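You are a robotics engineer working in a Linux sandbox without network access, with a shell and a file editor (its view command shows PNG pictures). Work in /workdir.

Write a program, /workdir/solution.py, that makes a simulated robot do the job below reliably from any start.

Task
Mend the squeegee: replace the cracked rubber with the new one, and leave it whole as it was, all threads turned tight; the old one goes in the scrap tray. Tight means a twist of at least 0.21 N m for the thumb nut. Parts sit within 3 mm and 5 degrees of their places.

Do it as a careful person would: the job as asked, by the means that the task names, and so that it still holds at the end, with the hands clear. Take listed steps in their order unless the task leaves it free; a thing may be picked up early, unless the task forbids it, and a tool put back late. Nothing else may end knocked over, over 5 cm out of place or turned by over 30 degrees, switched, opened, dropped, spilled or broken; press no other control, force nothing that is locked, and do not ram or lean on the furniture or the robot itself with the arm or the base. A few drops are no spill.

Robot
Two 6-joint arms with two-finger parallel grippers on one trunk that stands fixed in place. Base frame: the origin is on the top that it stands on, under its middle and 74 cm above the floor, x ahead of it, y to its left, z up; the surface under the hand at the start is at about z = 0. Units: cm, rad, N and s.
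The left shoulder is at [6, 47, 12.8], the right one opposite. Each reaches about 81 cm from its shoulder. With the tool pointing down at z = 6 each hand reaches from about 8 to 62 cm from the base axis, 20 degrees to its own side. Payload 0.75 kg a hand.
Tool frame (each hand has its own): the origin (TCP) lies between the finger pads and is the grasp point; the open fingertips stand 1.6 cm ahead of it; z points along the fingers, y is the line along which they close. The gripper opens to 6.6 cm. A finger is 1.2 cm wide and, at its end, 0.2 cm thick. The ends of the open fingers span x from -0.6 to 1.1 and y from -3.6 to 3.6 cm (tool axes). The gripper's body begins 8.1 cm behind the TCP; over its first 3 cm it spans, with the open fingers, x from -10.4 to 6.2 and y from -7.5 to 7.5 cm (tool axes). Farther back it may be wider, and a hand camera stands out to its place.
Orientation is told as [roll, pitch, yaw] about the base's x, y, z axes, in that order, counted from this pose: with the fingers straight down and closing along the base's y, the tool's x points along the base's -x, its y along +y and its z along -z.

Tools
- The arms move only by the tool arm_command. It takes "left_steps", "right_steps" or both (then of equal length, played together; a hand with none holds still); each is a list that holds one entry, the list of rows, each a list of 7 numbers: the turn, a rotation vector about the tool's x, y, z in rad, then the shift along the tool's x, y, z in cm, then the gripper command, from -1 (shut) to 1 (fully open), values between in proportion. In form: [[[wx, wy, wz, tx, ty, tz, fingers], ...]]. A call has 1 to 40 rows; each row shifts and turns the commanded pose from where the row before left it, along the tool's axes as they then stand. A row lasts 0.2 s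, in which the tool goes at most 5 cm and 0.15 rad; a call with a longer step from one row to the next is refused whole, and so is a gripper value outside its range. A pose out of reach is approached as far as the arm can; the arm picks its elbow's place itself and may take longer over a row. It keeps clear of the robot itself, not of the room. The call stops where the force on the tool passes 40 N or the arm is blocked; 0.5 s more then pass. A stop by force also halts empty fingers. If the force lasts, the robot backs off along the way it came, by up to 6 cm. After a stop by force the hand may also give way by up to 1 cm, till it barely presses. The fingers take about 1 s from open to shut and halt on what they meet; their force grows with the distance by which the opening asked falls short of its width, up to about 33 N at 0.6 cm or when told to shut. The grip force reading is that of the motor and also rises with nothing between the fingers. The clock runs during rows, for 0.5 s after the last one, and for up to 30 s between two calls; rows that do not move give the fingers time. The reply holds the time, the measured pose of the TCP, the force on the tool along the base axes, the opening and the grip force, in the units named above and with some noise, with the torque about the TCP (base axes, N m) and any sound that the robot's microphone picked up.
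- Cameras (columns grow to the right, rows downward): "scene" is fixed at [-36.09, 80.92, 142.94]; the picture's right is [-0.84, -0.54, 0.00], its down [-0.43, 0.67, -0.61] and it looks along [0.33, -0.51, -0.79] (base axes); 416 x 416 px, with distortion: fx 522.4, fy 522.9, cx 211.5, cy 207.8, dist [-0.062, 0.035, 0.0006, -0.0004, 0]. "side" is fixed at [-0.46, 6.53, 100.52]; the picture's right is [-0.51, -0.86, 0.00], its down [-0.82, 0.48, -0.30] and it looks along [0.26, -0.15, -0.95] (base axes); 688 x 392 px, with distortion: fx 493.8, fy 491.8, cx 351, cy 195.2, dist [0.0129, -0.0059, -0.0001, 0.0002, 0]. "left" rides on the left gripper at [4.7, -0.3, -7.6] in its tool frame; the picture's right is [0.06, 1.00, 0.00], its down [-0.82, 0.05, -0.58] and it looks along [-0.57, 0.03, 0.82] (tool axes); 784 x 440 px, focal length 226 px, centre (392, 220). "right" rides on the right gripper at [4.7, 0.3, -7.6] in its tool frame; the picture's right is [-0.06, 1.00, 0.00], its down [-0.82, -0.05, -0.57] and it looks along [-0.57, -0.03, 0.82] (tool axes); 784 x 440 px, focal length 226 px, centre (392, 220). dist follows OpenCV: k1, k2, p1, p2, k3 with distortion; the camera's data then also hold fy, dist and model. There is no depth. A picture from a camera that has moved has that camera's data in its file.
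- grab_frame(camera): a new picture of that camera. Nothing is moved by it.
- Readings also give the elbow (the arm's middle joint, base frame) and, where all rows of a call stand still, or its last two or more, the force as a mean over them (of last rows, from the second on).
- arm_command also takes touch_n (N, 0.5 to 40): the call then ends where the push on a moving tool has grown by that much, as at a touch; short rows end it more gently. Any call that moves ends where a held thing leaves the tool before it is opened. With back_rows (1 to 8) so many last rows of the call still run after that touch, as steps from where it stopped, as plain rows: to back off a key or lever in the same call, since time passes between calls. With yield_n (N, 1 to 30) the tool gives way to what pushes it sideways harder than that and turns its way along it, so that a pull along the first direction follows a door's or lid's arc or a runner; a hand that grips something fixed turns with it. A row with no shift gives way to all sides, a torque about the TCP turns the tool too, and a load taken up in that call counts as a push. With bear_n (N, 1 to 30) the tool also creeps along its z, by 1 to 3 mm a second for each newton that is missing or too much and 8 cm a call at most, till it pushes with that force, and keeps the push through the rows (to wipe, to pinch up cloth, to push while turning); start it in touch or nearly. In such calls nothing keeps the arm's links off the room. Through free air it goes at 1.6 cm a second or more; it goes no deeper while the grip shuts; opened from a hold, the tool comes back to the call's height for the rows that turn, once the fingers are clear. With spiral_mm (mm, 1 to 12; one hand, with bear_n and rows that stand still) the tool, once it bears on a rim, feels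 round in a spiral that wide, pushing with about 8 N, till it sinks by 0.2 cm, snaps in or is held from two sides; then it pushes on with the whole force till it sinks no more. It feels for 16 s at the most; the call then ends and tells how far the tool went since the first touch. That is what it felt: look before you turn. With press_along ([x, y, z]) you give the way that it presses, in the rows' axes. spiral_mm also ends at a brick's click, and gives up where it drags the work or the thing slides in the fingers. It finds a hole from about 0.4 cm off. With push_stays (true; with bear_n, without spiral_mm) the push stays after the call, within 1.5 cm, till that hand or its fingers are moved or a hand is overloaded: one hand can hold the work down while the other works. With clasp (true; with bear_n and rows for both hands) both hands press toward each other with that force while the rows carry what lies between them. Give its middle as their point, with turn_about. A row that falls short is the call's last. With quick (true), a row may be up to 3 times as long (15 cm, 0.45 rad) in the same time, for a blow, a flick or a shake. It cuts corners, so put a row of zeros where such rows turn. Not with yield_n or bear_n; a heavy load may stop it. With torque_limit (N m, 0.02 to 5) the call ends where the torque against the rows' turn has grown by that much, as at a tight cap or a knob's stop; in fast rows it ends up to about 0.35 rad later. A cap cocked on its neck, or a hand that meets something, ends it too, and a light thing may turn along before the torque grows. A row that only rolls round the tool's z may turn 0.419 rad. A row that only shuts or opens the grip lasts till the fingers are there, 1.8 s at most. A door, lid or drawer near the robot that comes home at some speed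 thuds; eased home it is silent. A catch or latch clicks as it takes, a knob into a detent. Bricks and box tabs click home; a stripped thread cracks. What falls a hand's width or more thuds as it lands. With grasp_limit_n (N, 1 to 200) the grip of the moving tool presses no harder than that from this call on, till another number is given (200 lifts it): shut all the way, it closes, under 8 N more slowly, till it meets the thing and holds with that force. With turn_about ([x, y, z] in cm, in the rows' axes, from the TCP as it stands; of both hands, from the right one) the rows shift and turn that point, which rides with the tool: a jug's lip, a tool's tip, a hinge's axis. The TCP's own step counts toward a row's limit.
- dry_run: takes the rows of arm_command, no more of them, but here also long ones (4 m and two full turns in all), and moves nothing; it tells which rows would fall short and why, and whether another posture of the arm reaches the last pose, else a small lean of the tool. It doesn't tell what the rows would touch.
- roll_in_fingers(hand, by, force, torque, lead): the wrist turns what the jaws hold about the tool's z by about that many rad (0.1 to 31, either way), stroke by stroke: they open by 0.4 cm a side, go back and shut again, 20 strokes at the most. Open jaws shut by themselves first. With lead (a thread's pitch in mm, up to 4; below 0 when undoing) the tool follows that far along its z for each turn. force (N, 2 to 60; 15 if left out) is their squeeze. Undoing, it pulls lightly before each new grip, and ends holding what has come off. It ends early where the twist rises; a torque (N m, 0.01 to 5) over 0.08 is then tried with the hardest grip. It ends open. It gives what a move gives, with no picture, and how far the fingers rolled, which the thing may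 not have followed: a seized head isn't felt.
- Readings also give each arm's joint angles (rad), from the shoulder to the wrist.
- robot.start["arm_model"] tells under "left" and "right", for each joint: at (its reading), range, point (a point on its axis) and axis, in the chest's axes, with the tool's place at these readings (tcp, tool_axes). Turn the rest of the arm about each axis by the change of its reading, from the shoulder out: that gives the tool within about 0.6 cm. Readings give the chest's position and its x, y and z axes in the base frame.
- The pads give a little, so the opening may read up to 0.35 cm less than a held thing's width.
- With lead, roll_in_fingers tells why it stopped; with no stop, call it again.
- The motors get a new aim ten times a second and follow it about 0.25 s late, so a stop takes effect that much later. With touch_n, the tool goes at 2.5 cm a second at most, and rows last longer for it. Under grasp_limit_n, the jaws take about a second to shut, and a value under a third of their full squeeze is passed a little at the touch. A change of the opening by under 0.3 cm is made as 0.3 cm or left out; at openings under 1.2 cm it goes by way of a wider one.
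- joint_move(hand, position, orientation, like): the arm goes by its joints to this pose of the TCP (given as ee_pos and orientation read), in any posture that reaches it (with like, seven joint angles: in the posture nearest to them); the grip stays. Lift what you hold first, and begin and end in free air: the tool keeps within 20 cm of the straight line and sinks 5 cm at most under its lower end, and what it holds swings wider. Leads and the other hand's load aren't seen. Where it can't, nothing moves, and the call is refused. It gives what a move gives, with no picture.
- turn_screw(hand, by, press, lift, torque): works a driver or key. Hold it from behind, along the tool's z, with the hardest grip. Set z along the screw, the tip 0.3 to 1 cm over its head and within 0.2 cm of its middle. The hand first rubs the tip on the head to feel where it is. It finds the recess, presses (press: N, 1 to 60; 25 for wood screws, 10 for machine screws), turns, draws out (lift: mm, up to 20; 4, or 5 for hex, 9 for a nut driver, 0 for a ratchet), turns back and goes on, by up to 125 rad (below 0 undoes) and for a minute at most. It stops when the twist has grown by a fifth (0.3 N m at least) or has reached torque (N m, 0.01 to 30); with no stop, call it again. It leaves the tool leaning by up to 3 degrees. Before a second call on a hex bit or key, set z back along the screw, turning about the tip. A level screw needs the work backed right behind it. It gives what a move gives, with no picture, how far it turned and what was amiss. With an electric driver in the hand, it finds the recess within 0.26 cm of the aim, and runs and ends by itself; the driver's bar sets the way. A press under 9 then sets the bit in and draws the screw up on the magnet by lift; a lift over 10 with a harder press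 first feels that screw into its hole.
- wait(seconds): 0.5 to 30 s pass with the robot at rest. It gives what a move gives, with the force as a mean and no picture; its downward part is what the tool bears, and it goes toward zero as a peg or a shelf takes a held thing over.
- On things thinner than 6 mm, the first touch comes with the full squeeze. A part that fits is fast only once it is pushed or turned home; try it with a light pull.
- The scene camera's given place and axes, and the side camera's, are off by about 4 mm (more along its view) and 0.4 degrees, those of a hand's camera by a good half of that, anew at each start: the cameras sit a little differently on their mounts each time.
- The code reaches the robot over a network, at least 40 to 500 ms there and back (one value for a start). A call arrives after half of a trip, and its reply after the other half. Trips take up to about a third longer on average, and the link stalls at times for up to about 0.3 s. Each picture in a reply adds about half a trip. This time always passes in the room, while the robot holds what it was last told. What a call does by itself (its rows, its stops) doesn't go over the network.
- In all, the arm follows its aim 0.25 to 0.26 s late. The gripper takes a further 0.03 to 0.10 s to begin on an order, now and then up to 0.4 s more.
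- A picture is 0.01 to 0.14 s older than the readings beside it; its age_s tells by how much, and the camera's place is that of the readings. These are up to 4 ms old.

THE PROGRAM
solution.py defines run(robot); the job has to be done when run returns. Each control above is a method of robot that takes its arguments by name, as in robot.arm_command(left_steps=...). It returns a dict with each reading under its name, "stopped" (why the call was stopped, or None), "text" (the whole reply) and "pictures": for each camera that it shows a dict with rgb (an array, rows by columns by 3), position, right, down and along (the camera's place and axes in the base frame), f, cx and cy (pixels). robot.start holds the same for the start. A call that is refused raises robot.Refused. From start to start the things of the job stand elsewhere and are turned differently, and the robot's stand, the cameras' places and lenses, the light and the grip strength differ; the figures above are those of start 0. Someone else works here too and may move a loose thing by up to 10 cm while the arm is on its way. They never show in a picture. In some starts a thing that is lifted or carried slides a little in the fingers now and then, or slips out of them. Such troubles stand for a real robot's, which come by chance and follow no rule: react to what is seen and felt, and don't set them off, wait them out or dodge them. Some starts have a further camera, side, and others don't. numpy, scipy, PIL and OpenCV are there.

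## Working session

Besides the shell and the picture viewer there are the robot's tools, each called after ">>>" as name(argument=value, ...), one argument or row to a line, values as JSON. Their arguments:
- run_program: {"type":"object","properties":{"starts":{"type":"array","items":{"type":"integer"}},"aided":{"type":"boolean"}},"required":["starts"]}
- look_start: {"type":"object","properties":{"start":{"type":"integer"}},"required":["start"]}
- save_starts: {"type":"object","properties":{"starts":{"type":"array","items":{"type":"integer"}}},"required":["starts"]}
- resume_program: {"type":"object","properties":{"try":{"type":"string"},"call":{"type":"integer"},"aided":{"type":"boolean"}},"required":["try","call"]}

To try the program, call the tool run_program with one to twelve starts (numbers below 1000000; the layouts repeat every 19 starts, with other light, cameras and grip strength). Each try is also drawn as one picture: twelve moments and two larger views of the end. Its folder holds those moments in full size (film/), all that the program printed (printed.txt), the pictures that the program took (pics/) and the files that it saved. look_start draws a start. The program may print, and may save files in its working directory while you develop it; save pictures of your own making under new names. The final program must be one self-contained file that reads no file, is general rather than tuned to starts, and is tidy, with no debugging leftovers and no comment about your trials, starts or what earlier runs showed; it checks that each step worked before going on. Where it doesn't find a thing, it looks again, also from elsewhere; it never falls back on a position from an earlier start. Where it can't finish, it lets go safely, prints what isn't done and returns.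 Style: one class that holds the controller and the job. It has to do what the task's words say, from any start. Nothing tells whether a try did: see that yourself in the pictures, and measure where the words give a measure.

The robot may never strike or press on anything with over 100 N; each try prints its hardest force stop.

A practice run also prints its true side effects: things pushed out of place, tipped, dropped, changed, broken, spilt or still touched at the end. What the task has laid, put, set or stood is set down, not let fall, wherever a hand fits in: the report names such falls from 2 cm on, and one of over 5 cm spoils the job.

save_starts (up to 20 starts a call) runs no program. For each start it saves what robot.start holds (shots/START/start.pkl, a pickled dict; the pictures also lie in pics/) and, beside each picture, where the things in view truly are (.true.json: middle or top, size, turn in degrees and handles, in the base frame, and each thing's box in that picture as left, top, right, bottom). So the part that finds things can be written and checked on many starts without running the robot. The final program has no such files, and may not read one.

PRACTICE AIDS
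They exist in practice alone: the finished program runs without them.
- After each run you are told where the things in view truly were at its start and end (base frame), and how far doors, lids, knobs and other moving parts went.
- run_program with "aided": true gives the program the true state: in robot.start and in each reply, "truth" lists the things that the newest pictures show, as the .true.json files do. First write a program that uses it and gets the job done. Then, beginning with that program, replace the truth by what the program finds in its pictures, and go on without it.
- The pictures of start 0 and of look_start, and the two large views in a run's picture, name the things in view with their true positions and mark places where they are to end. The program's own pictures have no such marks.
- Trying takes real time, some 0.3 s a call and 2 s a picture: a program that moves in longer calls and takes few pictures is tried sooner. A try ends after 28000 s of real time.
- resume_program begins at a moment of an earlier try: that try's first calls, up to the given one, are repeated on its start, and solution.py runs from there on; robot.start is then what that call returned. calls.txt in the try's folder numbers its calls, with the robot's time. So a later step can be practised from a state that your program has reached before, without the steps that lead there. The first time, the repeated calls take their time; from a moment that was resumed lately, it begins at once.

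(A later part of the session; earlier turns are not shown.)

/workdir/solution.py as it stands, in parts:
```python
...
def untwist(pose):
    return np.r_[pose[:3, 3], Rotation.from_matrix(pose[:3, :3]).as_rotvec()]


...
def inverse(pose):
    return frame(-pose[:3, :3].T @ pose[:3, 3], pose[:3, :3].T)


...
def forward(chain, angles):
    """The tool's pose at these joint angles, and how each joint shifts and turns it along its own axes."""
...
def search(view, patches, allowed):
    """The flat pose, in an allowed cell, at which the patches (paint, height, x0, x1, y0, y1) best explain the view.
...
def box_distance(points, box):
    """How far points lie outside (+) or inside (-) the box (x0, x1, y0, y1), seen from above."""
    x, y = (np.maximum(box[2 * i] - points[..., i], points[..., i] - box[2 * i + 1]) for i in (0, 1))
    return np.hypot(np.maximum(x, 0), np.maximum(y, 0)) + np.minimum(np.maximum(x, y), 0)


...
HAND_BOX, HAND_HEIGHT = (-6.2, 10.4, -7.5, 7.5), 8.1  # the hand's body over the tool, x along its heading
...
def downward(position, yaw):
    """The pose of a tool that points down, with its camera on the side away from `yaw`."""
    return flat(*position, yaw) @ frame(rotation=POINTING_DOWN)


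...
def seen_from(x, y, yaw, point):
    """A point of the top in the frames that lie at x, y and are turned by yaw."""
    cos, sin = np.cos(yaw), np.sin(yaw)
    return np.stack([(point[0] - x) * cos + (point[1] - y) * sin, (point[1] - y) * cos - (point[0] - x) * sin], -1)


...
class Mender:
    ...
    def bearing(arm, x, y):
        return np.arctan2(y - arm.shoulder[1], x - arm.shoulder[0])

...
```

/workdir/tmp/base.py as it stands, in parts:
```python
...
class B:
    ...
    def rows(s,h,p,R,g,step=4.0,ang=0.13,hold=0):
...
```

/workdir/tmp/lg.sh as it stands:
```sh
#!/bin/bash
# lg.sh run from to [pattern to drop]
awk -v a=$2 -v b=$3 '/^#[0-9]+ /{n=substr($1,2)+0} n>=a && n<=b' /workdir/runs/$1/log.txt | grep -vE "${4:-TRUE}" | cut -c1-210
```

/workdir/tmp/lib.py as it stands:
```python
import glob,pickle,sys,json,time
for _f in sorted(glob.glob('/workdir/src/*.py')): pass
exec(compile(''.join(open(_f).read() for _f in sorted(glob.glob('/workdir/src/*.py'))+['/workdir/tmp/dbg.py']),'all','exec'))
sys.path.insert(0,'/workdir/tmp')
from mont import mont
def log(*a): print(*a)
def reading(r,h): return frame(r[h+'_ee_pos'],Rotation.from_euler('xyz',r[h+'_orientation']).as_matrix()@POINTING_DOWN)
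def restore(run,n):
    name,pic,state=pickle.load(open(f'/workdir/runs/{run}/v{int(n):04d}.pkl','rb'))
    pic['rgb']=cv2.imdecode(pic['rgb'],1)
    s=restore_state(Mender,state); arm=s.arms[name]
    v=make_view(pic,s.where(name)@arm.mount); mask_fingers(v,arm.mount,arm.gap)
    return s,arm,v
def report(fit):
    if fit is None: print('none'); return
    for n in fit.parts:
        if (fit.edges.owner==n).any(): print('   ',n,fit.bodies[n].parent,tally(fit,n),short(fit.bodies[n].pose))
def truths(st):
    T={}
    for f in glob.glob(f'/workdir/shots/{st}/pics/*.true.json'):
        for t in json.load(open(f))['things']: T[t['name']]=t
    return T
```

```bash
cd /workdir && for s in 21 25 29 31; do echo == $s; ls runs/017_start$s | grep -v pkl | head; cat runs/017_start$s/printed.txt | tail -20; done; nproc; free -g
```

```text
== 21
calls.txt
film
film.png
log.txt
pics
printed.txt
solution.py
Trouble: the second thumb nut doesn't show where it should be.
Trouble: the new rubber doesn't go over the studs.
Trouble: the new rubber doesn't go over the studs.
Trouble: the first thumb nut has been moved.
The squeegee is mended.
== 25
calls.txt
film
film.png
log.txt
pics
printed.txt
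solution.py
Trouble: the second thumb nut doesn't go over the studs.
Trouble: the second thumb nut doesn't go over the studs.
Trouble: the second thumb nut doesn't go over the studs.
Trouble: the second thumb nut doesn't go over the studs.
Trouble: the second thumb nut doesn't go over the studs.
Trouble: the second thumb nut doesn't go over the studs.
Not done: fit the second thumb nut; screw down the second thumb nut; tighten again the first thumb nut; tighten again the second thumb nut; check the squeegee; check the scrap tray.
== 29
calls.txt
film
film.png
log.txt
pics
printed.txt
solution.py
Trouble: the right arm was stopped (stopped in row 15 (right hand): the arm was blocked; the commanded pose is now the measured one).
Trouble: the right arm was stopped (stopped in row 9 (right hand): the force on the tool passed its limit at 40 N (the readings are from after the stop); the commanded pose is now the measured one).
Trouble: the right arm was stopped (stopped in row 7 (right hand): the held thing left the tool; the commanded pose is now the measured one).
Trouble: the fingers missed the new rubber.
Trouble: the fingers missed the new rubber.
Trouble: the fingers missed the new rubber.
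Trouble: the fingers missed the new rubber.
Trouble: the fingers missed the new rubber.
Trouble: the fingers missed the new rubber.
Not done: pick up the new rubber; fit the new rubber; fit the clamp strip; fit the first thumb nut; screw down the first thumb nut; fit the second thumb nut; screw down the second thumb nut; tighten again the first thumb nut; tighten again the second thumb nut; check the squeegee; check the scrap tray.
== 31
calls.txt
film
film.png
log.txt
pics
printed.txt
solution.py
Trouble: the fingers missed the new rubber.
Trouble: the fingers missed the new rubber.
Trouble: the fingers missed the new rubber.
Trouble: the fingers missed the new rubber.
Trouble: the fingers missed the new rubber.
Trouble: the fingers missed the new rubber.
Not done: fit the new rubber; fit the clamp strip; fit the first thumb nut; screw down the first thumb nut; fit the second thumb nut; screw down the second thumb nut; tighten again the first thumb nut; tighten again the second thumb nut; check the squeegee; check the scrap tray.
2
               total        used        free      shared  buff/cache   available
Mem:               3           0           3           0           0           3
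Swap:              0           0           0
```

```bash
cd /workdir && grep -nE "^==|!!" runs/017_start31/log.txt | tail -32 | cut -c1-150; n=$(grep -E "== deliver new" runs/017_start31/log.txt | head -1 | sed 's/.*@//'); tmp/lg.sh 017_start31 $n $((n+22)) "TRUE (old|thumb|clamp|scrap|squee|crack)"
```

```text
998:!! TROUBLE in deliver the fingers missed the new rubber
999:== recover @256
1003:== deliver new @258
1004:== plan new .. @258
1006:== approach right new 2.12550894933292 @258
1010:== sight right new @260
1069:!! TROUBLE in deliver the fingers missed the new rubber
1070:== recover @276
1074:== deliver new @278
1075:== plan new .. @278
1077:== approach right new 2.125358710904239 @278
1081:== sight right new @280
1136:!! TROUBLE in deliver the fingers missed the new rubber
1137:== recover @294
1141:== deliver new @296
1142:== plan new .. @296
1144:== approach right new 2.126602087906595 @296
1148:== sight right new @298
1207:!! TROUBLE in deliver the fingers missed the new rubber
1208:== recover @314
1212:== deliver new @316
1213:== plan new .. @316
1215:== approach right new 2.1259710023226854 @316
1219:== sight right new @318
1280:!! TROUBLE in deliver the fingers missed the new rubber
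1281:== recover @335
1285:== deliver new @337
1286:== plan new .. @337
1288:== approach right new 2.126104705479287 @337
1292:== sight right new @339
1353:!! TROUBLE in deliver the fingers missed the new rubber
1354:== recover @356
#239 grab left
      TRUE new rubber [22.5, -41.4, 0.5] -58.0 0 [0.0, 0.9]
   fit tray  {'old': '97/101+58/58', 'tray': '89/91+36/38'} tool [-0.01 -0.01 -0.01  0.   -0.   -0.  ]
       old tray [-0.1, 0.16, 0.4, 0.03, -0.01, 179.96]
       tray None [29.94, 21.65, 0.0, 0.02, -0.02, 77.91]
== deliver new @239
== plan new .. @239
   -> ['right', np.float64(2.1224000320625978), True]
== approach right new 2.1224000320625978 @239
#240 t=381.7 r 3  pos [29.07, -46.11, 23.94] q6 0.005 F [1.7, 0.3, 0.2] Tz 0.0 gap 6.59 0.0   
#241 t=386.3 l 20  pos [29.58, 46.96, 24.06] q6 0.021 F [-2.7, 0.5, 0.4] Tz 0.03 gap 6.59 0.1   
     to [30.44 47.07 24.  ] miss [ 2.2  1.8 -0.5] mm [18. -6. -4.]
#242 t=393.3 r 32  pos [23.2, -42.42, 13.21] q6 -1.887 F [-1.8, 0.0, -3.4] Tz 0.01 gap 6.59 0.0   
     to [ 23.59 -42.81  13.  ] miss [ 0.8 -0.2 -1.2] mm [17. -1. -5.]
== sight right new @242
#243 grab right
      TRUE new rubber [22.5, -41.4, 0.5] -58.0 0 [0.0, 0.9]
   fit new  {'new': '120/120+76/76'} tool [ 0.05 -0.1   0.02  0.   -0.   -0.  ]
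   fit new guess {'new': '120/120+76/76'} tool [-0.02  0.03  0.02  0.   -0.    0.  ]
   fit new guess {'new': '120/120+36/76'} tool [-0.02  0.03  0.03  0.   -0.    0.  ]
       new None [22.8, -41.48, 0.0, -0.01, -0.01, -58.2]
   -> True
#244 t=395.4 r 6  pos [22.16, -41.18, 8.9] q6 -1.808 F [1.0, 1.0, -1.2] Tz 0.02 gap 6.59 0.1   
     to [ 22.8  -41.48   8.7 ] miss [-0.4  0.4 -1.1] mm [ 5. -4. -9.]
#245 t=397.4 r 7  pos [22.12, -41.19, 5.65] q6 -1.801 F [-2.2, -1.5, -0.8] Tz 0.07 gap 6.59 0.0   
     to [ 22.8  -41.48   5.39] miss [-1.3  0.6 -1.7] mm [ 4. -7. -3.]
#246 grab right
      TRUE new rubber [22.5, -41.4, 0.5] -58.0 0 [0.0, 0.9]
   fit new  {'new': '103/103+58/58'} tool [ 0.01  0.04 -0.02 -0.   -0.    0.  ]
       new None [22.82, -41.42, -0.0, -0.01, -0.01, -58.18]
#247 t=398.6 r 7  pos [22.14, -41.18, 5.39] q6 -1.801 F [1.3, -1.4, 5.9] Tz 0.09 gap 6.59 0.0   
     to [ 22.82 -41.42   1.89] miss [ -1.    1.3 -34.4] mm [ 4. -6. -3.]
#248 t=399.3 r 7  pos [21.99, -41.11, 5.29] q6 -1.789 F [1.1, -2.0, 0.7] Tz -0.02 gap 6.59 0.1   
     to [ 22.82 -41.42   1.89] miss [ -2.4   2.1 -33.3] mm [-1. -6. -0.]
#249 t=400.1 r 7  pos [21.97, -41.12, 5.28] q6 -1.789 F [1.4, -0.9, 1.6] Tz -0.04 gap 6.59 0.2   
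     to [ 22.82 -41.42   1.89] miss [ -2.4   2.4 -33.2] mm [-1. -6. -0.]
#250 t=400.9 r 7  pos [21.96, -41.12, 5.28] q6 -1.789 F [0.9, -2.0, 0.3] Tz -0.03 gap 6.59 0.1   
     to [ 22.82 -41.42   1.89] miss [ -2.5   2.5 -33.2] mm [-2. -6. -0.]
#251 grab right
      TRUE new rubber [22.5, -41.4, 0.5] -58.0 0 [0.0, 0.9]
   fit new  {'new': '101/101+58/58'} tool [-0.01  0.   -0.02  0.    0.   -0.  ]
       new None [22.83, -41.42, -0.0, -0.01, -0.0, -58.22]
#252 t=401.9 r 7  pos [21.94, -41.12, 5.27] q6 -1.789 F [0.5, -1.3, 0.0] Tz -0.07 gap 6.59 0.1   
     to [ 22.83 -41.42   1.89] miss [ -2.9   2.5 -33.3] mm [-1. -6. -2.]
#253 t=402.6 r 7  pos [21.92, -41.1, 5.28] q6 -1.789 F [1.1, -1.0, -0.3] Tz -0.05 gap 6.59 0.1   
     to [ 22.83 -41.42   1.89] miss [ -3.1   2.5 -33.4] mm [-2. -7. -2.]
#254 t=403.4 r 7  pos [21.9, -41.1, 5.28] q6 -1.789 F [0.3, -1.0, -0.3] Tz -0.02 gap 6.59 0.1   
     to [ 22.83 -41.42   1.89] miss [ -3.2   2.7 -33.3] mm [-2. -7. -2.]
#255 t=404.2 r 7  pos [21.89, -41.1, 5.27] q6 -1.789 F [0.0, -0.7, -0.4] Tz -0.07 gap 6.59 0.0   
     to [ 22.83 -41.42   1.89] miss [ -3.3   2.8 -33.2] mm [-3. -7. -2.]
#256 t=406.1 r 3  pos [21.84, -41.12, 5.27] q6 -1.789 F [-1.5, -0.9, -0.3] Tz 0.0 gap 0.0 22.7   
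!! TROUBLE in deliver the fingers missed the new rubber
== recover @256
#257 t=407.5 r 3  pos [21.83, -41.12, 5.27] q6 -1.789 F [-1.1, -1.3, -0.1] Tz -0.03 gap 1.09 0.1   
#258 t=409.5 r 7  pos [21.62, -40.83, 11.29] q6 -1.784 F [0.8, -0.9, 4.1] Tz 0.0 gap 1.09 0.0   
     to [ 22.36 -41.31   8.7 ] miss [ -2.5   0.5 -25.2] mm [ 2. -6.  1.]
== deliver new @258
== plan new .. @258
   -> ['right', np.float64(2.12550894933292), True]
== approach right new 2.12550894933292 @258
#259 t=411.3 r 3  pos [21.48, -40.84, 11.16] q6 -1.789 F [-0.3, -0.1, 3.9] Tz 0.0 gap 6.56 0.1   
#260 t=412.9 r 5  pos [22.68, -42.3, 13.57] q6 -1.876 F [-2.1, -1.6, -7.4] Tz 0.02 gap 6.56 0.0   
     to [ 23.62 -42.7   13.  ] miss [-1.7  3.4 -4.8] mm [-29. -16.  -4.]
== sight right new @260
#261 grab right
      TRUE new rubber [22.5, -41.4, 0.5] -58.0 0 [0.0, 0.9]
   fit new  {'new': '119/119+58/58'} tool [-0.   -0.02  0.04  0.   -0.   -0.  ]
   fit new guess {'new': '119/119+58/58'} tool [ 0.01 -0.02  0.04  0.   -0.   -0.  ]
   fit new guess {'new': '119/119+18/58'} tool [ 0.01 -0.02  0.07 -0.    0.   -0.  ]
       new None [22.79, -41.42, -0.0, -0.01, -0.01, -58.29]
   -> True
```

View /workdir/runs/017_start31/film.png

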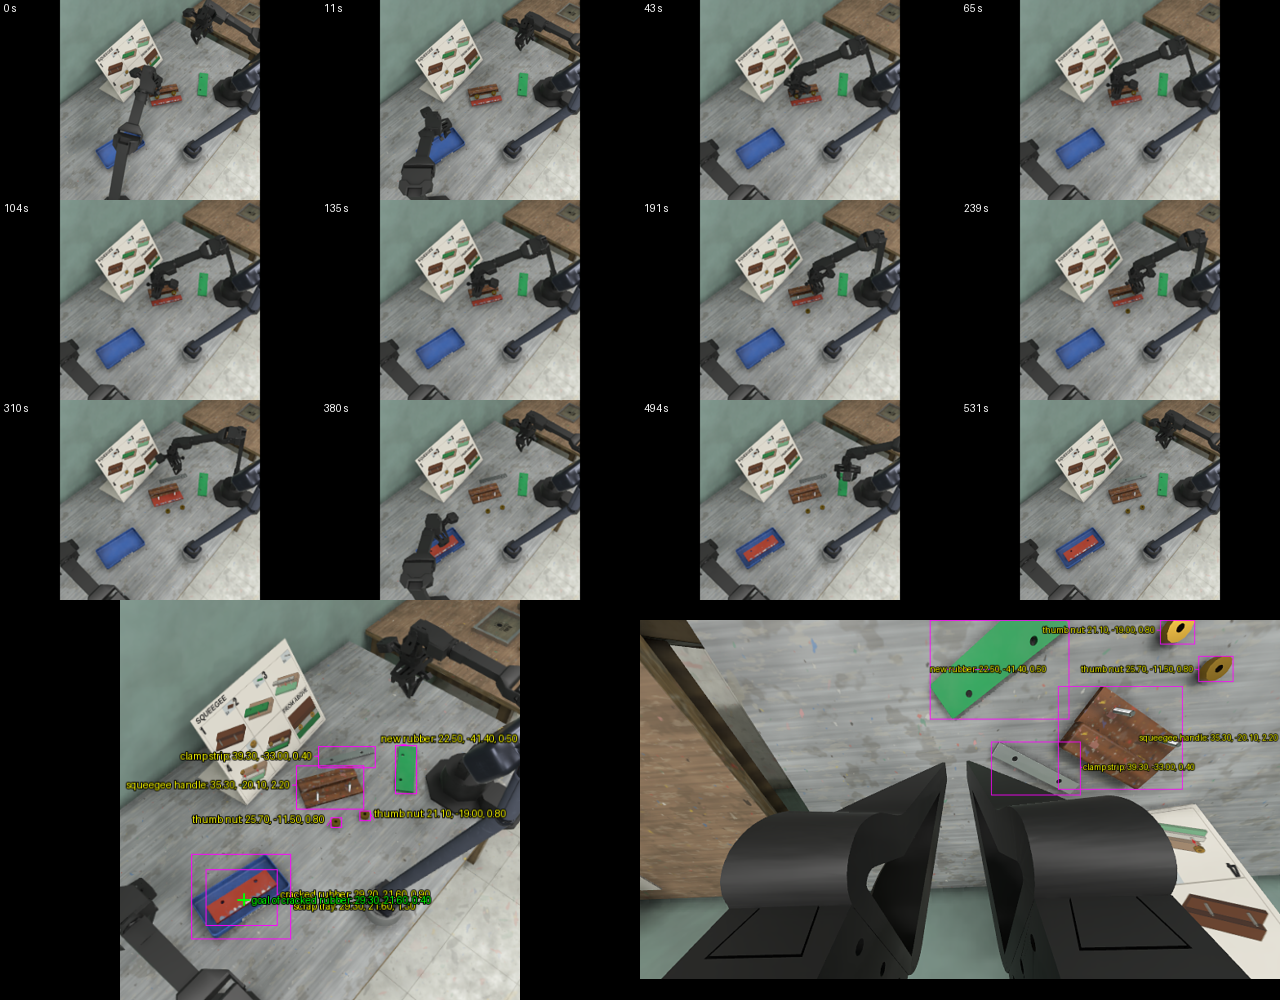

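```bash
cd /workdir && grep -nE "^==|!!" runs/017_start29/log.txt | grep -B14 -A12 -m1 "blocked" | cut -c1-150; n=$(grep -E "== deliver new" runs/017_start29/log.txt | head -1 | sed 's/.*@//'); echo $n; grep -n "STOP" runs/017_start29/log.txt | cut -c1-150
```

```text
811:== set_down right old .. @220
844:== deliver old @229
845:== plan old .. @229
847:== approach left old 4.163976297737687 @229
853:== sight left old @232
910:== peek left old tray .. @243
925:== sight left tray @246
939:== set_down left old .. tray @247
971:== deliver new @255
972:== plan new .. @255
974:== approach right new 0.13948661112761807 @255
980:== sight right new @258
1041:== slip_on right new @271
1042:== peek right new handle .. @271
1046:!! TROUBLE in peek the right arm was stopped (stopped in row 15 (right hand): the arm was blocked; the commanded pose is now the measured one)
1047:== recover @273
1048:== free_spot right new () @273
1052:== set_down right new .. @275
1067:!! TROUBLE in set_down the right arm was stopped (stopped in row 9 (right hand): the force on the tool passed its limit at 40 N (the readings are
1068:== recover @279
1071:== free_spot right new () @280
1075:== set_down right new .. @282
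1077:!! TROUBLE in set_down the right arm was stopped (stopped in row 7 (right hand): the held thing left the tool; the commanded pose is now the meas
1078:== recover @283
1079:== lose new @283
1081:== find new @284
1084:== sight right new @285
255
1045:#273 t=419.5 r 15  pos [12.5, -30.16, 9.44] q6 -0.354 F [3.4, 9.1, -2.6] Tz 0.41 gap 5.7 33.3 STOP stopped in row 15 (right hand): the arm was bl
1066:#279 t=427.3 r 17  pos [13.34, -32.21, 5.5] q6 -0.536 F [3.1, 7.1, -8.1] Tz -0.03 gap 5.28 27.5 STOP stopped in row 9 (right hand): the force on 
1076:#283 t=432.9 r 13  pos [19.97, -40.94, 8.19] q6 -1.124 F [1.3, 0.8, -0.7] Tz 0.03 gap 0.0 26.3 STOP stopped in row 7 (right hand): the held thing
```

View /workdir/runs/017_start29/film.png

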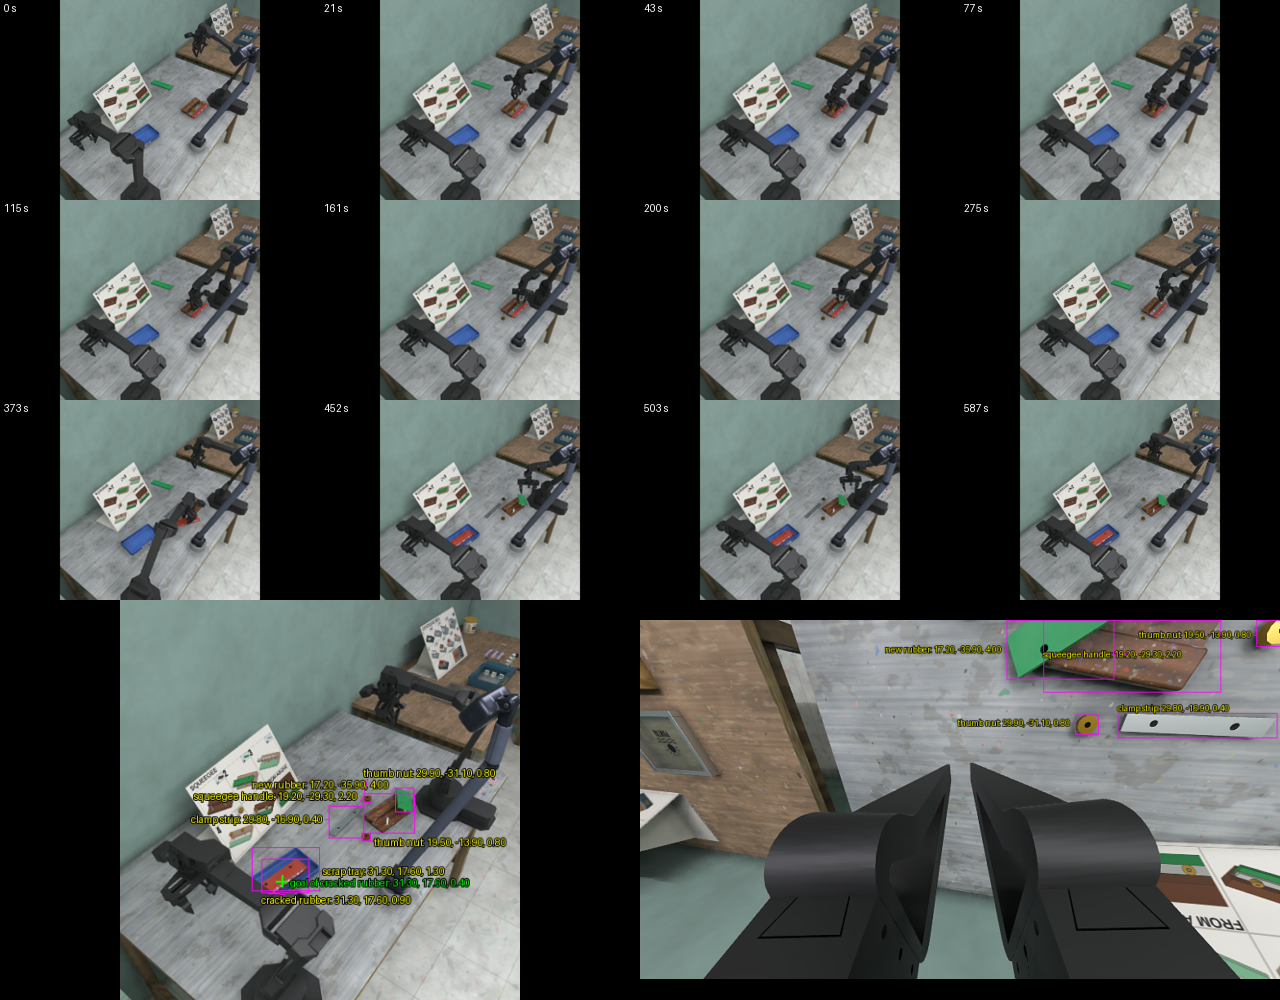

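```bash
cd /workdir && tmp/lg.sh 017_start29 270 284 "TRUE (old|thumb|clamp|scrap|crack)"; grep -n "handle None" runs/017_start29/log.txt | tail -1; sed -n 1,12p runs/017_start29/calls.txt | cut -c1-200; cat tmp/raw.py
```

```text
#270 t=414.1 r 12  pos [54.27, -36.03, 5.78] q6 0.159 F [1.0, 1.3, -3.9] Tz 0.01 gap 5.18 32.3   
     to [ 54.55 -35.96   7.11] miss [ 2.2  0.5 12.3] mm [-1. 26. -2.]
#271 grab right
      TRUE squeegee handle [19.6, -28.3, 2.2] -91.0 0 [0.0, 4.3]
      TRUE new rubber [54.1, -36.0, 4.5] -172.0 2 [3.8, 5.2]
   fit right  {'new': '87/87+54/57'} tool [ 0.  0.  0. -0.  0.  0.]
       new right [-0.02, -0.01, 1.74, -179.87, 0.01, 0.05]
== slip_on right new @271
== peek right new handle .. @271
#272 t=416.1 r 6  pos [54.14, -36.03, 7.92] q6 0.159 F [9.6, 1.7, -0.4] Tz 0.01 gap 5.18 32.9   
     to [ 54.31 -35.94   8.7 ] miss [1.2 0.1 6.8] mm [ 1. 11. -1.]
#273 t=419.5 r 15  pos [12.5, -30.16, 9.44] q6 -0.354 F [3.4, 9.1, -2.6] Tz 0.41 gap 5.7 33.3 STOP stopped in row 15 (right hand): the arm was blocked; the commanded pose is now the measured one ['stops so far:
!! TROUBLE in peek the right arm was stopped (stopped in row 15 (right hand): the arm was blocked; the commanded pose is now the measured one)
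== recover @273
== free_spot right new () @273
#274 grab scene
#275 grab side
   -> [24.5, -50.0, 0.0, 0.0, 0.0, -80.95]
== set_down right new .. @275
#276 t=422.6 r 15  pos [17.89, -37.01, 9.03] q6 -0.874 F [4.5, 4.8, 2.0] Tz 0.31 gap 5.18 33.2   ['stops so far: 1']
     to [ 24.5  -50.02   8.7 ] miss [-141.2   44.    -7. ] mm [69. -4. 17.]
#277 grab right
      TRUE squeegee handle [19.6, -28.3, 2.2] -91.0 0 [0.0, 4.3]
      TRUE new rubber [17.5, -34.7, 8.5] -79.0 16 [5.4, 11.6]
   fit right  {'new': '88/89+0/57'} tool [ 0.  0.  0.  0.  0. -0.]
#278 t=424.9 r 16  pos [17.29, -34.27, 5.84] q6 -0.782 F [11.4, 19.8, 19.8] Tz 0.5 gap 5.25 28.3   ['stops so far: 1']
     to [ 24.5  -50.02   2.94] miss [-169.7   45.3  -32.1] mm [ 36. -64.  72.]
#279 t=427.3 r 17  pos [13.34, -32.21, 5.5] q6 -0.536 F [3.1, 7.1, -8.1] Tz -0.03 gap 5.28 27.5 STOP stopped in row 9 (right hand): the force on the tool passed its limit at 40 N (the readings are from after th
!! TROUBLE in set_down the right arm was stopped (stopped in row 9 (right hand): the force on the tool passed its limit at 40 N (the readings are from after the stop); the commanded pose is now the measured one
== recover @279
#280 t=429.6 r 6  pos [13.33, -31.94, 8.61] q6 -0.52 F [-2.4, 4.2, 4.1] Tz -0.1 gap 5.25 32.6   ['stops so far: 2, the hardest at 40 N']
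     to [ 13.34 -31.87   8.7 ] miss [-2.6  0.6 -2.5] mm [ -0. -12.  -3.]
== free_spot right new () @280
#281 grab scene
#282 grab side
   -> [24.0, -50.0, 0.0, 0.0, 0.0, -92.06]
== set_down right new .. @282
#283 t=432.9 r 13  pos [19.97, -40.94, 8.19] q6 -1.124 F [1.3, 0.8, -0.7] Tz 0.03 gap 0.0 26.3 STOP stopped in row 7 (right hand): the held thing left the tool; the commanded pose is now the measured one ['stop
!! TROUBLE in set_down the right arm was stopped (stopped in row 7 (right hand): the held thing left the tool; the commanded pose is now the measured one)
== recover @283
== lose new @283
#284 t=434.3 r 3  pos [19.97, -40.94, 8.19] q6 -1.124 F [0.8, -0.1, -0.5] Tz 0.03 gap 1.09 0.0   ['stops so far: 2, the hardest at 40 N']
== find new @284
792:       handle None [16.38, -27.8, 0.0, -0.07, -0.03, -91.66]
1 2.1 s arm_command
2 2.2 s grab_frame
3 2.3 s grab_frame
4 2.7 s grab_frame
5 2.8 s grab_frame
6 6.3 s arm_command
7 6.3 s grab_frame
8 6.7 s grab_frame
9 6.8 s grab_frame
10 10.5 s arm_command
11 14.3 s arm_command
12 14.3 s grab_frame
exec(open('/workdir/tmp/lib.py').read())
ims=[]
for p in sys.argv[2:]:
    run=sys.argv[1]
    if '/' in p: run,p=p.split('/')
    name,pic,state=pickle.load(open(f'/workdir/runs/{run}/v{int(p):04d}.pkl','rb'))
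    ims.append(cv2.imdecode(pic['rgb'],1)[...,::-1].copy())
mont(ims,2 if len(ims)>1 else 1,'/workdir/tmp/m1.png',1,labels=sys.argv[2:])
```

```bash
cd /workdir && cat > tmp/probe1.py <<'EOF'

def run(robot):
    m=Mender(robot); arm=m.arms['right']
    def dry(poses):
        P=[forward(arm.chain,arm.aim)[0]]+poses; rows=[]
        for a,b in zip(P,P[1:]):
            w=untwist(inverse(a)@b); rows.append([*map(float,w[3:]),*map(float,w[:3]),1.0])
        return robot.dry_run(right_steps=[rows])
    for b,rel,z in ((0.35,1.77,1.9),(0,0,1.9),(0,2.8,1.9),(1.2,0.35,8.7)):
        sh=arm.shoulder[:2]; u=np.array([np.cos(b),np.sin(b)])
        poses=[downward((*(sh+32*u),z),b+rel/2)]+[downward((*(sh+r*u),z),b+rel) for r in range(30,6,-1)]
        r=dry(poses); print(b,rel,z,{k:v for k,v in r.items() if k!='text'}); print(r['text'])
    print(robot.start['arm_model']['right'])
EOF
cat src/*.py tmp/probe1.py > solution.py
```

```text
(no output)
```

>>> run_program(
  starts=[31],
  aided=true,
)

```text
start 31: the program ran to its end; ended at 0 s after 4 calls; force stops 0; side effects: none; picture: runs/018_start31/film.png
truly, at the start (base frame, cm): squeegee handle middle [35.6, -19.6, 2.2], turned -125.0 degrees; new rubber middle [22.5, -41.4, 0.5], turned -58.0 degrees; clamp strip middle [32.9, -17.8, 2.2], turned -125.0 degrees; thumb nut middle [35.8, -13.7, 3.3], turned -125.0 degrees; thumb nut middle [30.1, -21.9, 3.3], turned -125.0 degrees; cracked rubber middle [31.8, -17.0, 1.4], turned -125.0 degrees; scrap top [29.3, 21.7, 0.4], turned -102.0 degrees; scrap tray middle [29.3, 21.7, 1.3], turned -102.0 degrees; squeegee leaflet middle [61.6, -18.9, 13.3], turned -82.0 degrees
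truly, at the end (base frame, cm): squeegee handle middle [35.6, -19.6, 2.2], turned -125.0 degrees; new rubber middle [22.5, -41.4, 0.5], turned -58.0 degrees; clamp strip middle [32.9, -17.8, 2.2], turned -125.0 degrees; thumb nut middle [35.8, -13.7, 3.3], turned -125.0 degrees; thumb nut middle [30.1, -21.9, 3.3], turned -125.0 degrees; cracked rubber middle [31.8, -17.0, 1.4], turned -125.0 degrees; scrap top [29.3, 21.7, 0.4], turned -102.0 degrees; scrap tray middle [29.3, 21.7, 1.3], turned -102.0 degrees; squeegee leaflet middle [61.6, -18.9, 13.3], turned -82.0 degrees
ht hand would fall short: row 17, 18, 19, 20, 21, 22, 23, 24, 25 (row 17: the arm would meet the robot's body; short by 0.7 cm and 0.0 rad; no clear posture reaches the last pose from here)
1.2 0.35 8.7 {'stopped': None, 'right hand would fall short': "row 20, 21, 22, 23, 24, 25 (row 20: the arm would meet the robot's body; short by 0.7 cm and 0.0 rad; no clear posture reaches the last pose from here)", 'truth': [{'name': 'squeegee handle', 'centre': [35.6, -19.6, 2.2], 'size': [18.0, 9.6, 4.3], 'yaw': -125.0, 'tilt': 0, 'foot_top_z': [0.0, 4.3]}, {'name': 'new rubber', 'centre': [22.5, -41.4, 0.5], 'size': [18.0, 5.5, 0.9], 'yaw': -58.0, 'tilt': 0, 'foot_top_z': [0.0, 0.9]}, {'name': 'clamp strip', 'centre': [32.9, -17.8, 2.2], 'size': [18.0, 2.5, 0.8], 'yaw': -125.0, 'tilt': 0, 'foot_top_z': [1.8, 2.6]}, {'name': 'thumb nut', 'centre': [35.8, -13.7, 3.3], 'size': [2.8, 2.8, 1.5], 'yaw': -125.0, 'tilt': 0, 'foot_top_z': [2.6, 4.1]}, {'name': 'thumb nut', 'centre': [30.1, -21.9, 3.3], 'size': [2.8, 2.8, 1.5], 'yaw': -125.0, 'tilt': 0, 'foot_top_z': [2.6, 4.1]}, {'name': 'cracked rubber', 'centre': [31.8, -17.0, 1.4], 'size': [18.0, 5.5, 0.9], 'yaw': -125.0, 'tilt': 0, 'foot_top_z': [0.9, 1.8]},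 {'name': 'scrap', 'top': [29.3, 21.7, 0.4], 'size': [22.4, 11.4], 'yaw': -102.0}, {'name': 'scrap tray', 'centre': [29.3, 21.7, 1.3], 'size': [23.0, 12.0, 2.5], 'yaw': -102.0, 'tilt': 0, 'foot_top_z': [0.0, 2.5]}, {'name': 'squeegee leaflet', 'centre': [61.6, -18.9, 13.3], 'size': [42.0, 19.3, 26.5], 'yaw': -82.0, 'tilt': 0, 'foot_top_z': [0.0, 26.5]}], 'pictures': {}}
right hand would fall short: row 20, 21, 22, 23, 24, 25 (row 20: the arm would meet the robot's body; short by 0.7 cm and 0.0 rad; no clear posture reaches the last pose from here)
{'at': [0.33022, -0.33318, 0.0, 1.51198, 0.00209, 1.97065, 0.32952], 'range': [[-3.05433, 3.05433], [-1.81514, 1.22173], [0.0, 0.0], [0.03491, 3.10669], [-3.05433, 3.05433], [-1.8326, 2.19911], [-3.05433, 3.05433]], 'point': [[6.0, -47.0, -4.8], [6.0, -47.0, 0.0], [6.0, -47.0, 0.0], [2.04, -48.36, 30.3], [19.52, -42.36, 37.94], [28.27, -39.37, 41.76], [28.18, -39.37, 31.29]], 'axis': [[0.0, 0.0, 1.0], [-0.3243, 0.9459, 0.0], [0.0, 0.0, 0.0], [-0.3243, 0.9459, 0.0], [0.8742, 0.2997, 0.3821], [-0.3251, 0.9457, 0.0019], [-0.0079, -0.0007, -1.0]], 'slides': [False, False, False, False, False, False, False], 'tcp': [28.12, -39.38, 21.79], 'tool_axes': [[-1.0, -0.0007, 0.0071], [-0.0007, 1.0, -0.0007], [-0.0071, -0.0007, -1.0]]}
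```

```bash
cd /workdir && cat > tmp/probe1.py <<'EOF'

import re, pickle
def run(robot):
    m=Mender(robot); out=[]
    def dry(arm,poses):
        P=[forward(arm.chain,arm.aim)[0]]+poses; rows=[]
        for a,b in zip(P,P[1:]):
            w=untwist(inverse(a)@b); rows.append([*map(float,w[3:]),*map(float,w[:3]),1.0])
        try: r=robot.dry_run(**{arm.name+'_steps':[rows]})
        except robot.Refused as e: return None,str(e)
        t=r.get(arm.name+' hand would fall short')
        g=t and re.search(r'\(row (\d+): ([^;]*)',t)
        return (int(g.group(1)),g.group(2)) if g else (None,t)
    arm=m.arms['right']; sh=arm.shoulder[:2]
    for b in (0.0,0.8,1.4):
      for z in (1.9,4.5,8.7,13,20):
        if b and z not in (1.9,8.7): continue
        line=[]
        for rel in np.radians(np.arange(-160,161,20)):
            u=np.array([np.cos(b),np.sin(b)]); rs=np.r_[27,27,np.arange(26,7.4,-0.5)]
            poses=[downward((*(sh+27*u),z+3),b+rel/2)]+[downward((*(sh+r*u),z),b+rel) for r in rs[1:]]
            k,why=dry(arm,poses); out.append(('ped',b,z,rel,k and rs[k-1],why)); line.append(k and rs[k-1])
        open('map.txt','a').write(f'ped b={b} z={z} {[x and float(x) for x in line]}\n')
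    for b in (-1.2,-0.6,0.0,0.5):
      for z in (1.9,8.7):
        line=[]
        for rel in np.radians(np.arange(-160,161,40)):
            u=np.array([np.cos(b),np.sin(b)]); rs=np.r_[22,22,np.arange(21,2.4,-0.5)]
            bb=m.bearing(arm,*(12*u))
            poses=[downward((*(22*u),z+3),bb+rel/2)]+[downward((*(r*u),z),bb+rel) for r in rs[1:]]
            k,why=dry(arm,poses); out.append(('post',b,z,bb+rel,k and rs[k-1],why))
            if k:
                p=rs[k-1]*u; line.append((float(rs[k-1]),round(float(box_distance(seen_from(*p,bb+rel,(0,0)),HAND_BOX)),1),why[8:18]))
            else: line.append(None)
        open('map.txt','a').write(f'post b={b} z={z} {line}\n')
    pickle.dump(out,open('map.pkl','wb'))
EOF
cat src/*.py tmp/probe1.py > solution.py
```

```text
(no output)
```

>>> run_program(
  starts=[31],
  aided=true,
)

```text
start 31: the program ran to its end; ended at 14 s after 225 calls; force stops 0; side effects: none; picture: runs/019_start31/film.png
truly, at the start (base frame, cm): squeegee handle middle [35.6, -19.6, 2.2], turned -125.0 degrees; new rubber middle [22.5, -41.4, 0.5], turned -58.0 degrees; clamp strip middle [32.9, -17.8, 2.2], turned -125.0 degrees; thumb nut middle [35.8, -13.7, 3.3], turned -125.0 degrees; thumb nut middle [30.1, -21.9, 3.3], turned -125.0 degrees; cracked rubber middle [31.8, -17.0, 1.4], turned -125.0 degrees; scrap top [29.3, 21.7, 0.4], turned -102.0 degrees; scrap tray middle [29.3, 21.7, 1.3], turned -102.0 degrees; squeegee leaflet middle [61.6, -18.9, 13.3], turned -82.0 degrees
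truly, at the end (base frame, cm): squeegee handle middle [35.6, -19.6, 2.2], turned -125.0 degrees; new rubber middle [22.5, -41.4, 0.5], turned -58.0 degrees; clamp strip middle [32.9, -17.8, 2.2], turned -125.0 degrees; thumb nut middle [35.8, -13.7, 3.3], turned -125.0 degrees; thumb nut middle [30.1, -21.9, 3.3], turned -125.0 degrees; cracked rubber middle [31.8, -17.0, 1.4], turned -125.0 degrees; scrap top [29.3, 21.7, 0.4], turned -102.0 degrees; scrap tray middle [29.3, 21.7, 1.3], turned -102.0 degrees; squeegee leaflet middle [61.6, -18.9, 13.3], turned -82.0 degrees
```

```bash
cd /workdir && cat runs/019_start31/map.txt; python -c "
import pickle,collections
print(collections.Counter(x[-1] for x in pickle.load(open('runs/019_start31/map.pkl','rb'))))"
```

```text
ped b=0.0 z=1.9 [15.0, 16.0, 16.5, 16.5, 16.5, 16.5, 16.5, 14.5, 13.0, 14.5, 16.0, 16.5, 16.5, 16.5, 16.5, 16.0, 15.0]
ped b=0.0 z=4.5 [14.0, 15.5, 16.0, 16.5, 16.0, 16.0, 15.5, 14.0, 12.5, 13.5, 15.0, 16.0, 16.0, 16.0, 16.5, 16.0, 14.0]
ped b=0.0 z=8.7 [12.0, 13.0, 13.5, 14.0, 14.0, 14.0, 13.5, 13.0, 11.5, 12.5, 13.5, 14.0, 14.0, 14.0, 14.0, 13.5, 12.5]
ped b=0.0 z=13 [None, None, 8.0, 8.5, 8.5, 8.0, 7.5, None, None, None, 8.0, 8.5, 8.5, 8.5, 8.0, None, None]
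ped b=0.0 z=20 [None, None, None, None, None, None, None, None, None, None, None, None, None, None, None, None, None]
ped b=0.8 z=1.9 [15.0, 15.5, 17.0, 17.0, 17.0, 17.5, 16.5, 14.5, 13.0, 14.0, 16.0, 17.0, 17.0, 17.0, 17.5, 16.5, 15.0]
ped b=0.8 z=8.7 [11.5, 13.0, 14.0, 15.0, 15.0, 15.0, 14.0, 13.0, 11.5, 12.0, 13.5, 14.5, 15.0, 15.0, 14.5, 13.5, 12.5]
ped b=1.4 z=1.9 [15.0, 16.0, 16.0, 16.0, 16.5, 16.0, 15.5, 14.0, 12.5, 14.5, 16.0, 16.0, 16.0, 16.5, 15.5, 15.5, 15.5]
ped b=1.4 z=8.7 [12.0, 13.5, 14.0, 14.0, 14.0, 13.0, 13.0, 12.0, 11.5, 12.5, 13.5, 14.0, 14.0, 14.0, 13.0, 12.5, 11.5]
post b=-1.2 z=1.9 [(8.0, 1.8, 'would meet'), (8.5, 0.2, 'would meet'), (10.5, 2.9, 'would meet'), (10.5, 1.5, 'would meet'), (10.0, -0.9, 'would meet'), (12.0, 0.8, 'would meet'), (10.5, 1.7, 'would meet'), (10.5, 2.8, 'would meet'), (9.0, 0.8, 'would meet')]
post b=-1.2 z=8.7 [(5.5, -0.7, 'would meet'), (6.0, -1.7, 'would meet'), (7.0, -0.6, 'would meet'), (8.0, -0.7, 'would meet'), (4.5, -6.1, 'would meet'), (11.5, 0.3, 'would meet'), (7.0, -1.4, 'would meet'), (8.0, 0.3, 'would meet'), (6.0, -1.5, 'would meet')]
post b=-0.6 z=1.9 [(9.0, 0.6, 'would meet'), (8.0, 1.8, 'would meet'), (8.0, 0.0, 'would meet'), (10.5, 2.8, 'would meet'), (10.0, 1.3, 'would meet'), (9.0, -2.0, 'would meet'), (11.0, 0.0, 'would meet'), (10.0, 1.1, 'would meet'), (10.0, 2.4, 'would meet')]
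post b=-0.6 z=8.7 [(5.5, -2.1, 'would meet'), (5.0, -1.2, 'would meet'), (5.0, -2.3, 'would meet'), (7.5, -0.1, 'would meet'), (7.0, -1.4, 'would meet'), (3.5, -6.2, 'would meet'), (9.5, -1.4, 'would meet'), (6.5, -1.9, 'would meet'), (7.0, -0.6, 'would meet')]
post b=0.0 z=1.9 [(22.0, 14.0, 'would meet'), (22.0, 12.7, 'would meet'), (22.0, 15.8, 'would meet'), (22.0, 12.4, 'would meet'), (22.0, 14.3, 'would meet'), (22.0, 11.1, 'would meet'), (22.0, 10.6, 'would meet'), (22.0, 9.9, 'would meet'), (22.0, 12.1, 'would meet')]
post b=0.0 z=8.7 [(22.0, 14.0, 'would meet'), (22.0, 12.7, 'would meet'), (22.0, 15.8, 'would meet'), (22.0, 12.4, 'would meet'), (22.0, 14.3, 'would meet'), (22.0, 11.1, 'would meet'), (22.0, 10.6, 'would meet'), (22.0, 9.9, 'would meet'), (22.0, 12.1, 'would meet')]
post b=0.5 z=1.9 [(22.0, 13.9, 'would meet'), (22.0, 12.7, 'would meet'), (22.0, 14.0, 'would meet'), (22.0, 14.9, 'would meet'), (22.0, 12.4, 'would meet'), (22.0, 14.4, 'would meet'), (22.0, 9.5, 'would meet'), (22.0, 11.6, 'would meet'), (22.0, 9.2, 'would meet')]
post b=0.5 z=8.7 [(22.0, 13.9, 'would meet'), (22.0, 12.7, 'would meet'), (22.0, 14.0, 'would meet'), (22.0, 14.9, 'would meet'), (22.0, 12.4, 'would meet'), (22.0, 14.4, 'would meet'), (22.0, 9.5, 'would meet'), (22.0, 11.6, 'would meet'), (22.0, 9.2, 'would meet')]
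Counter({"the arm would meet the robot's body": 165, 'the arm would meet the other arm': 36, None: 24})
```

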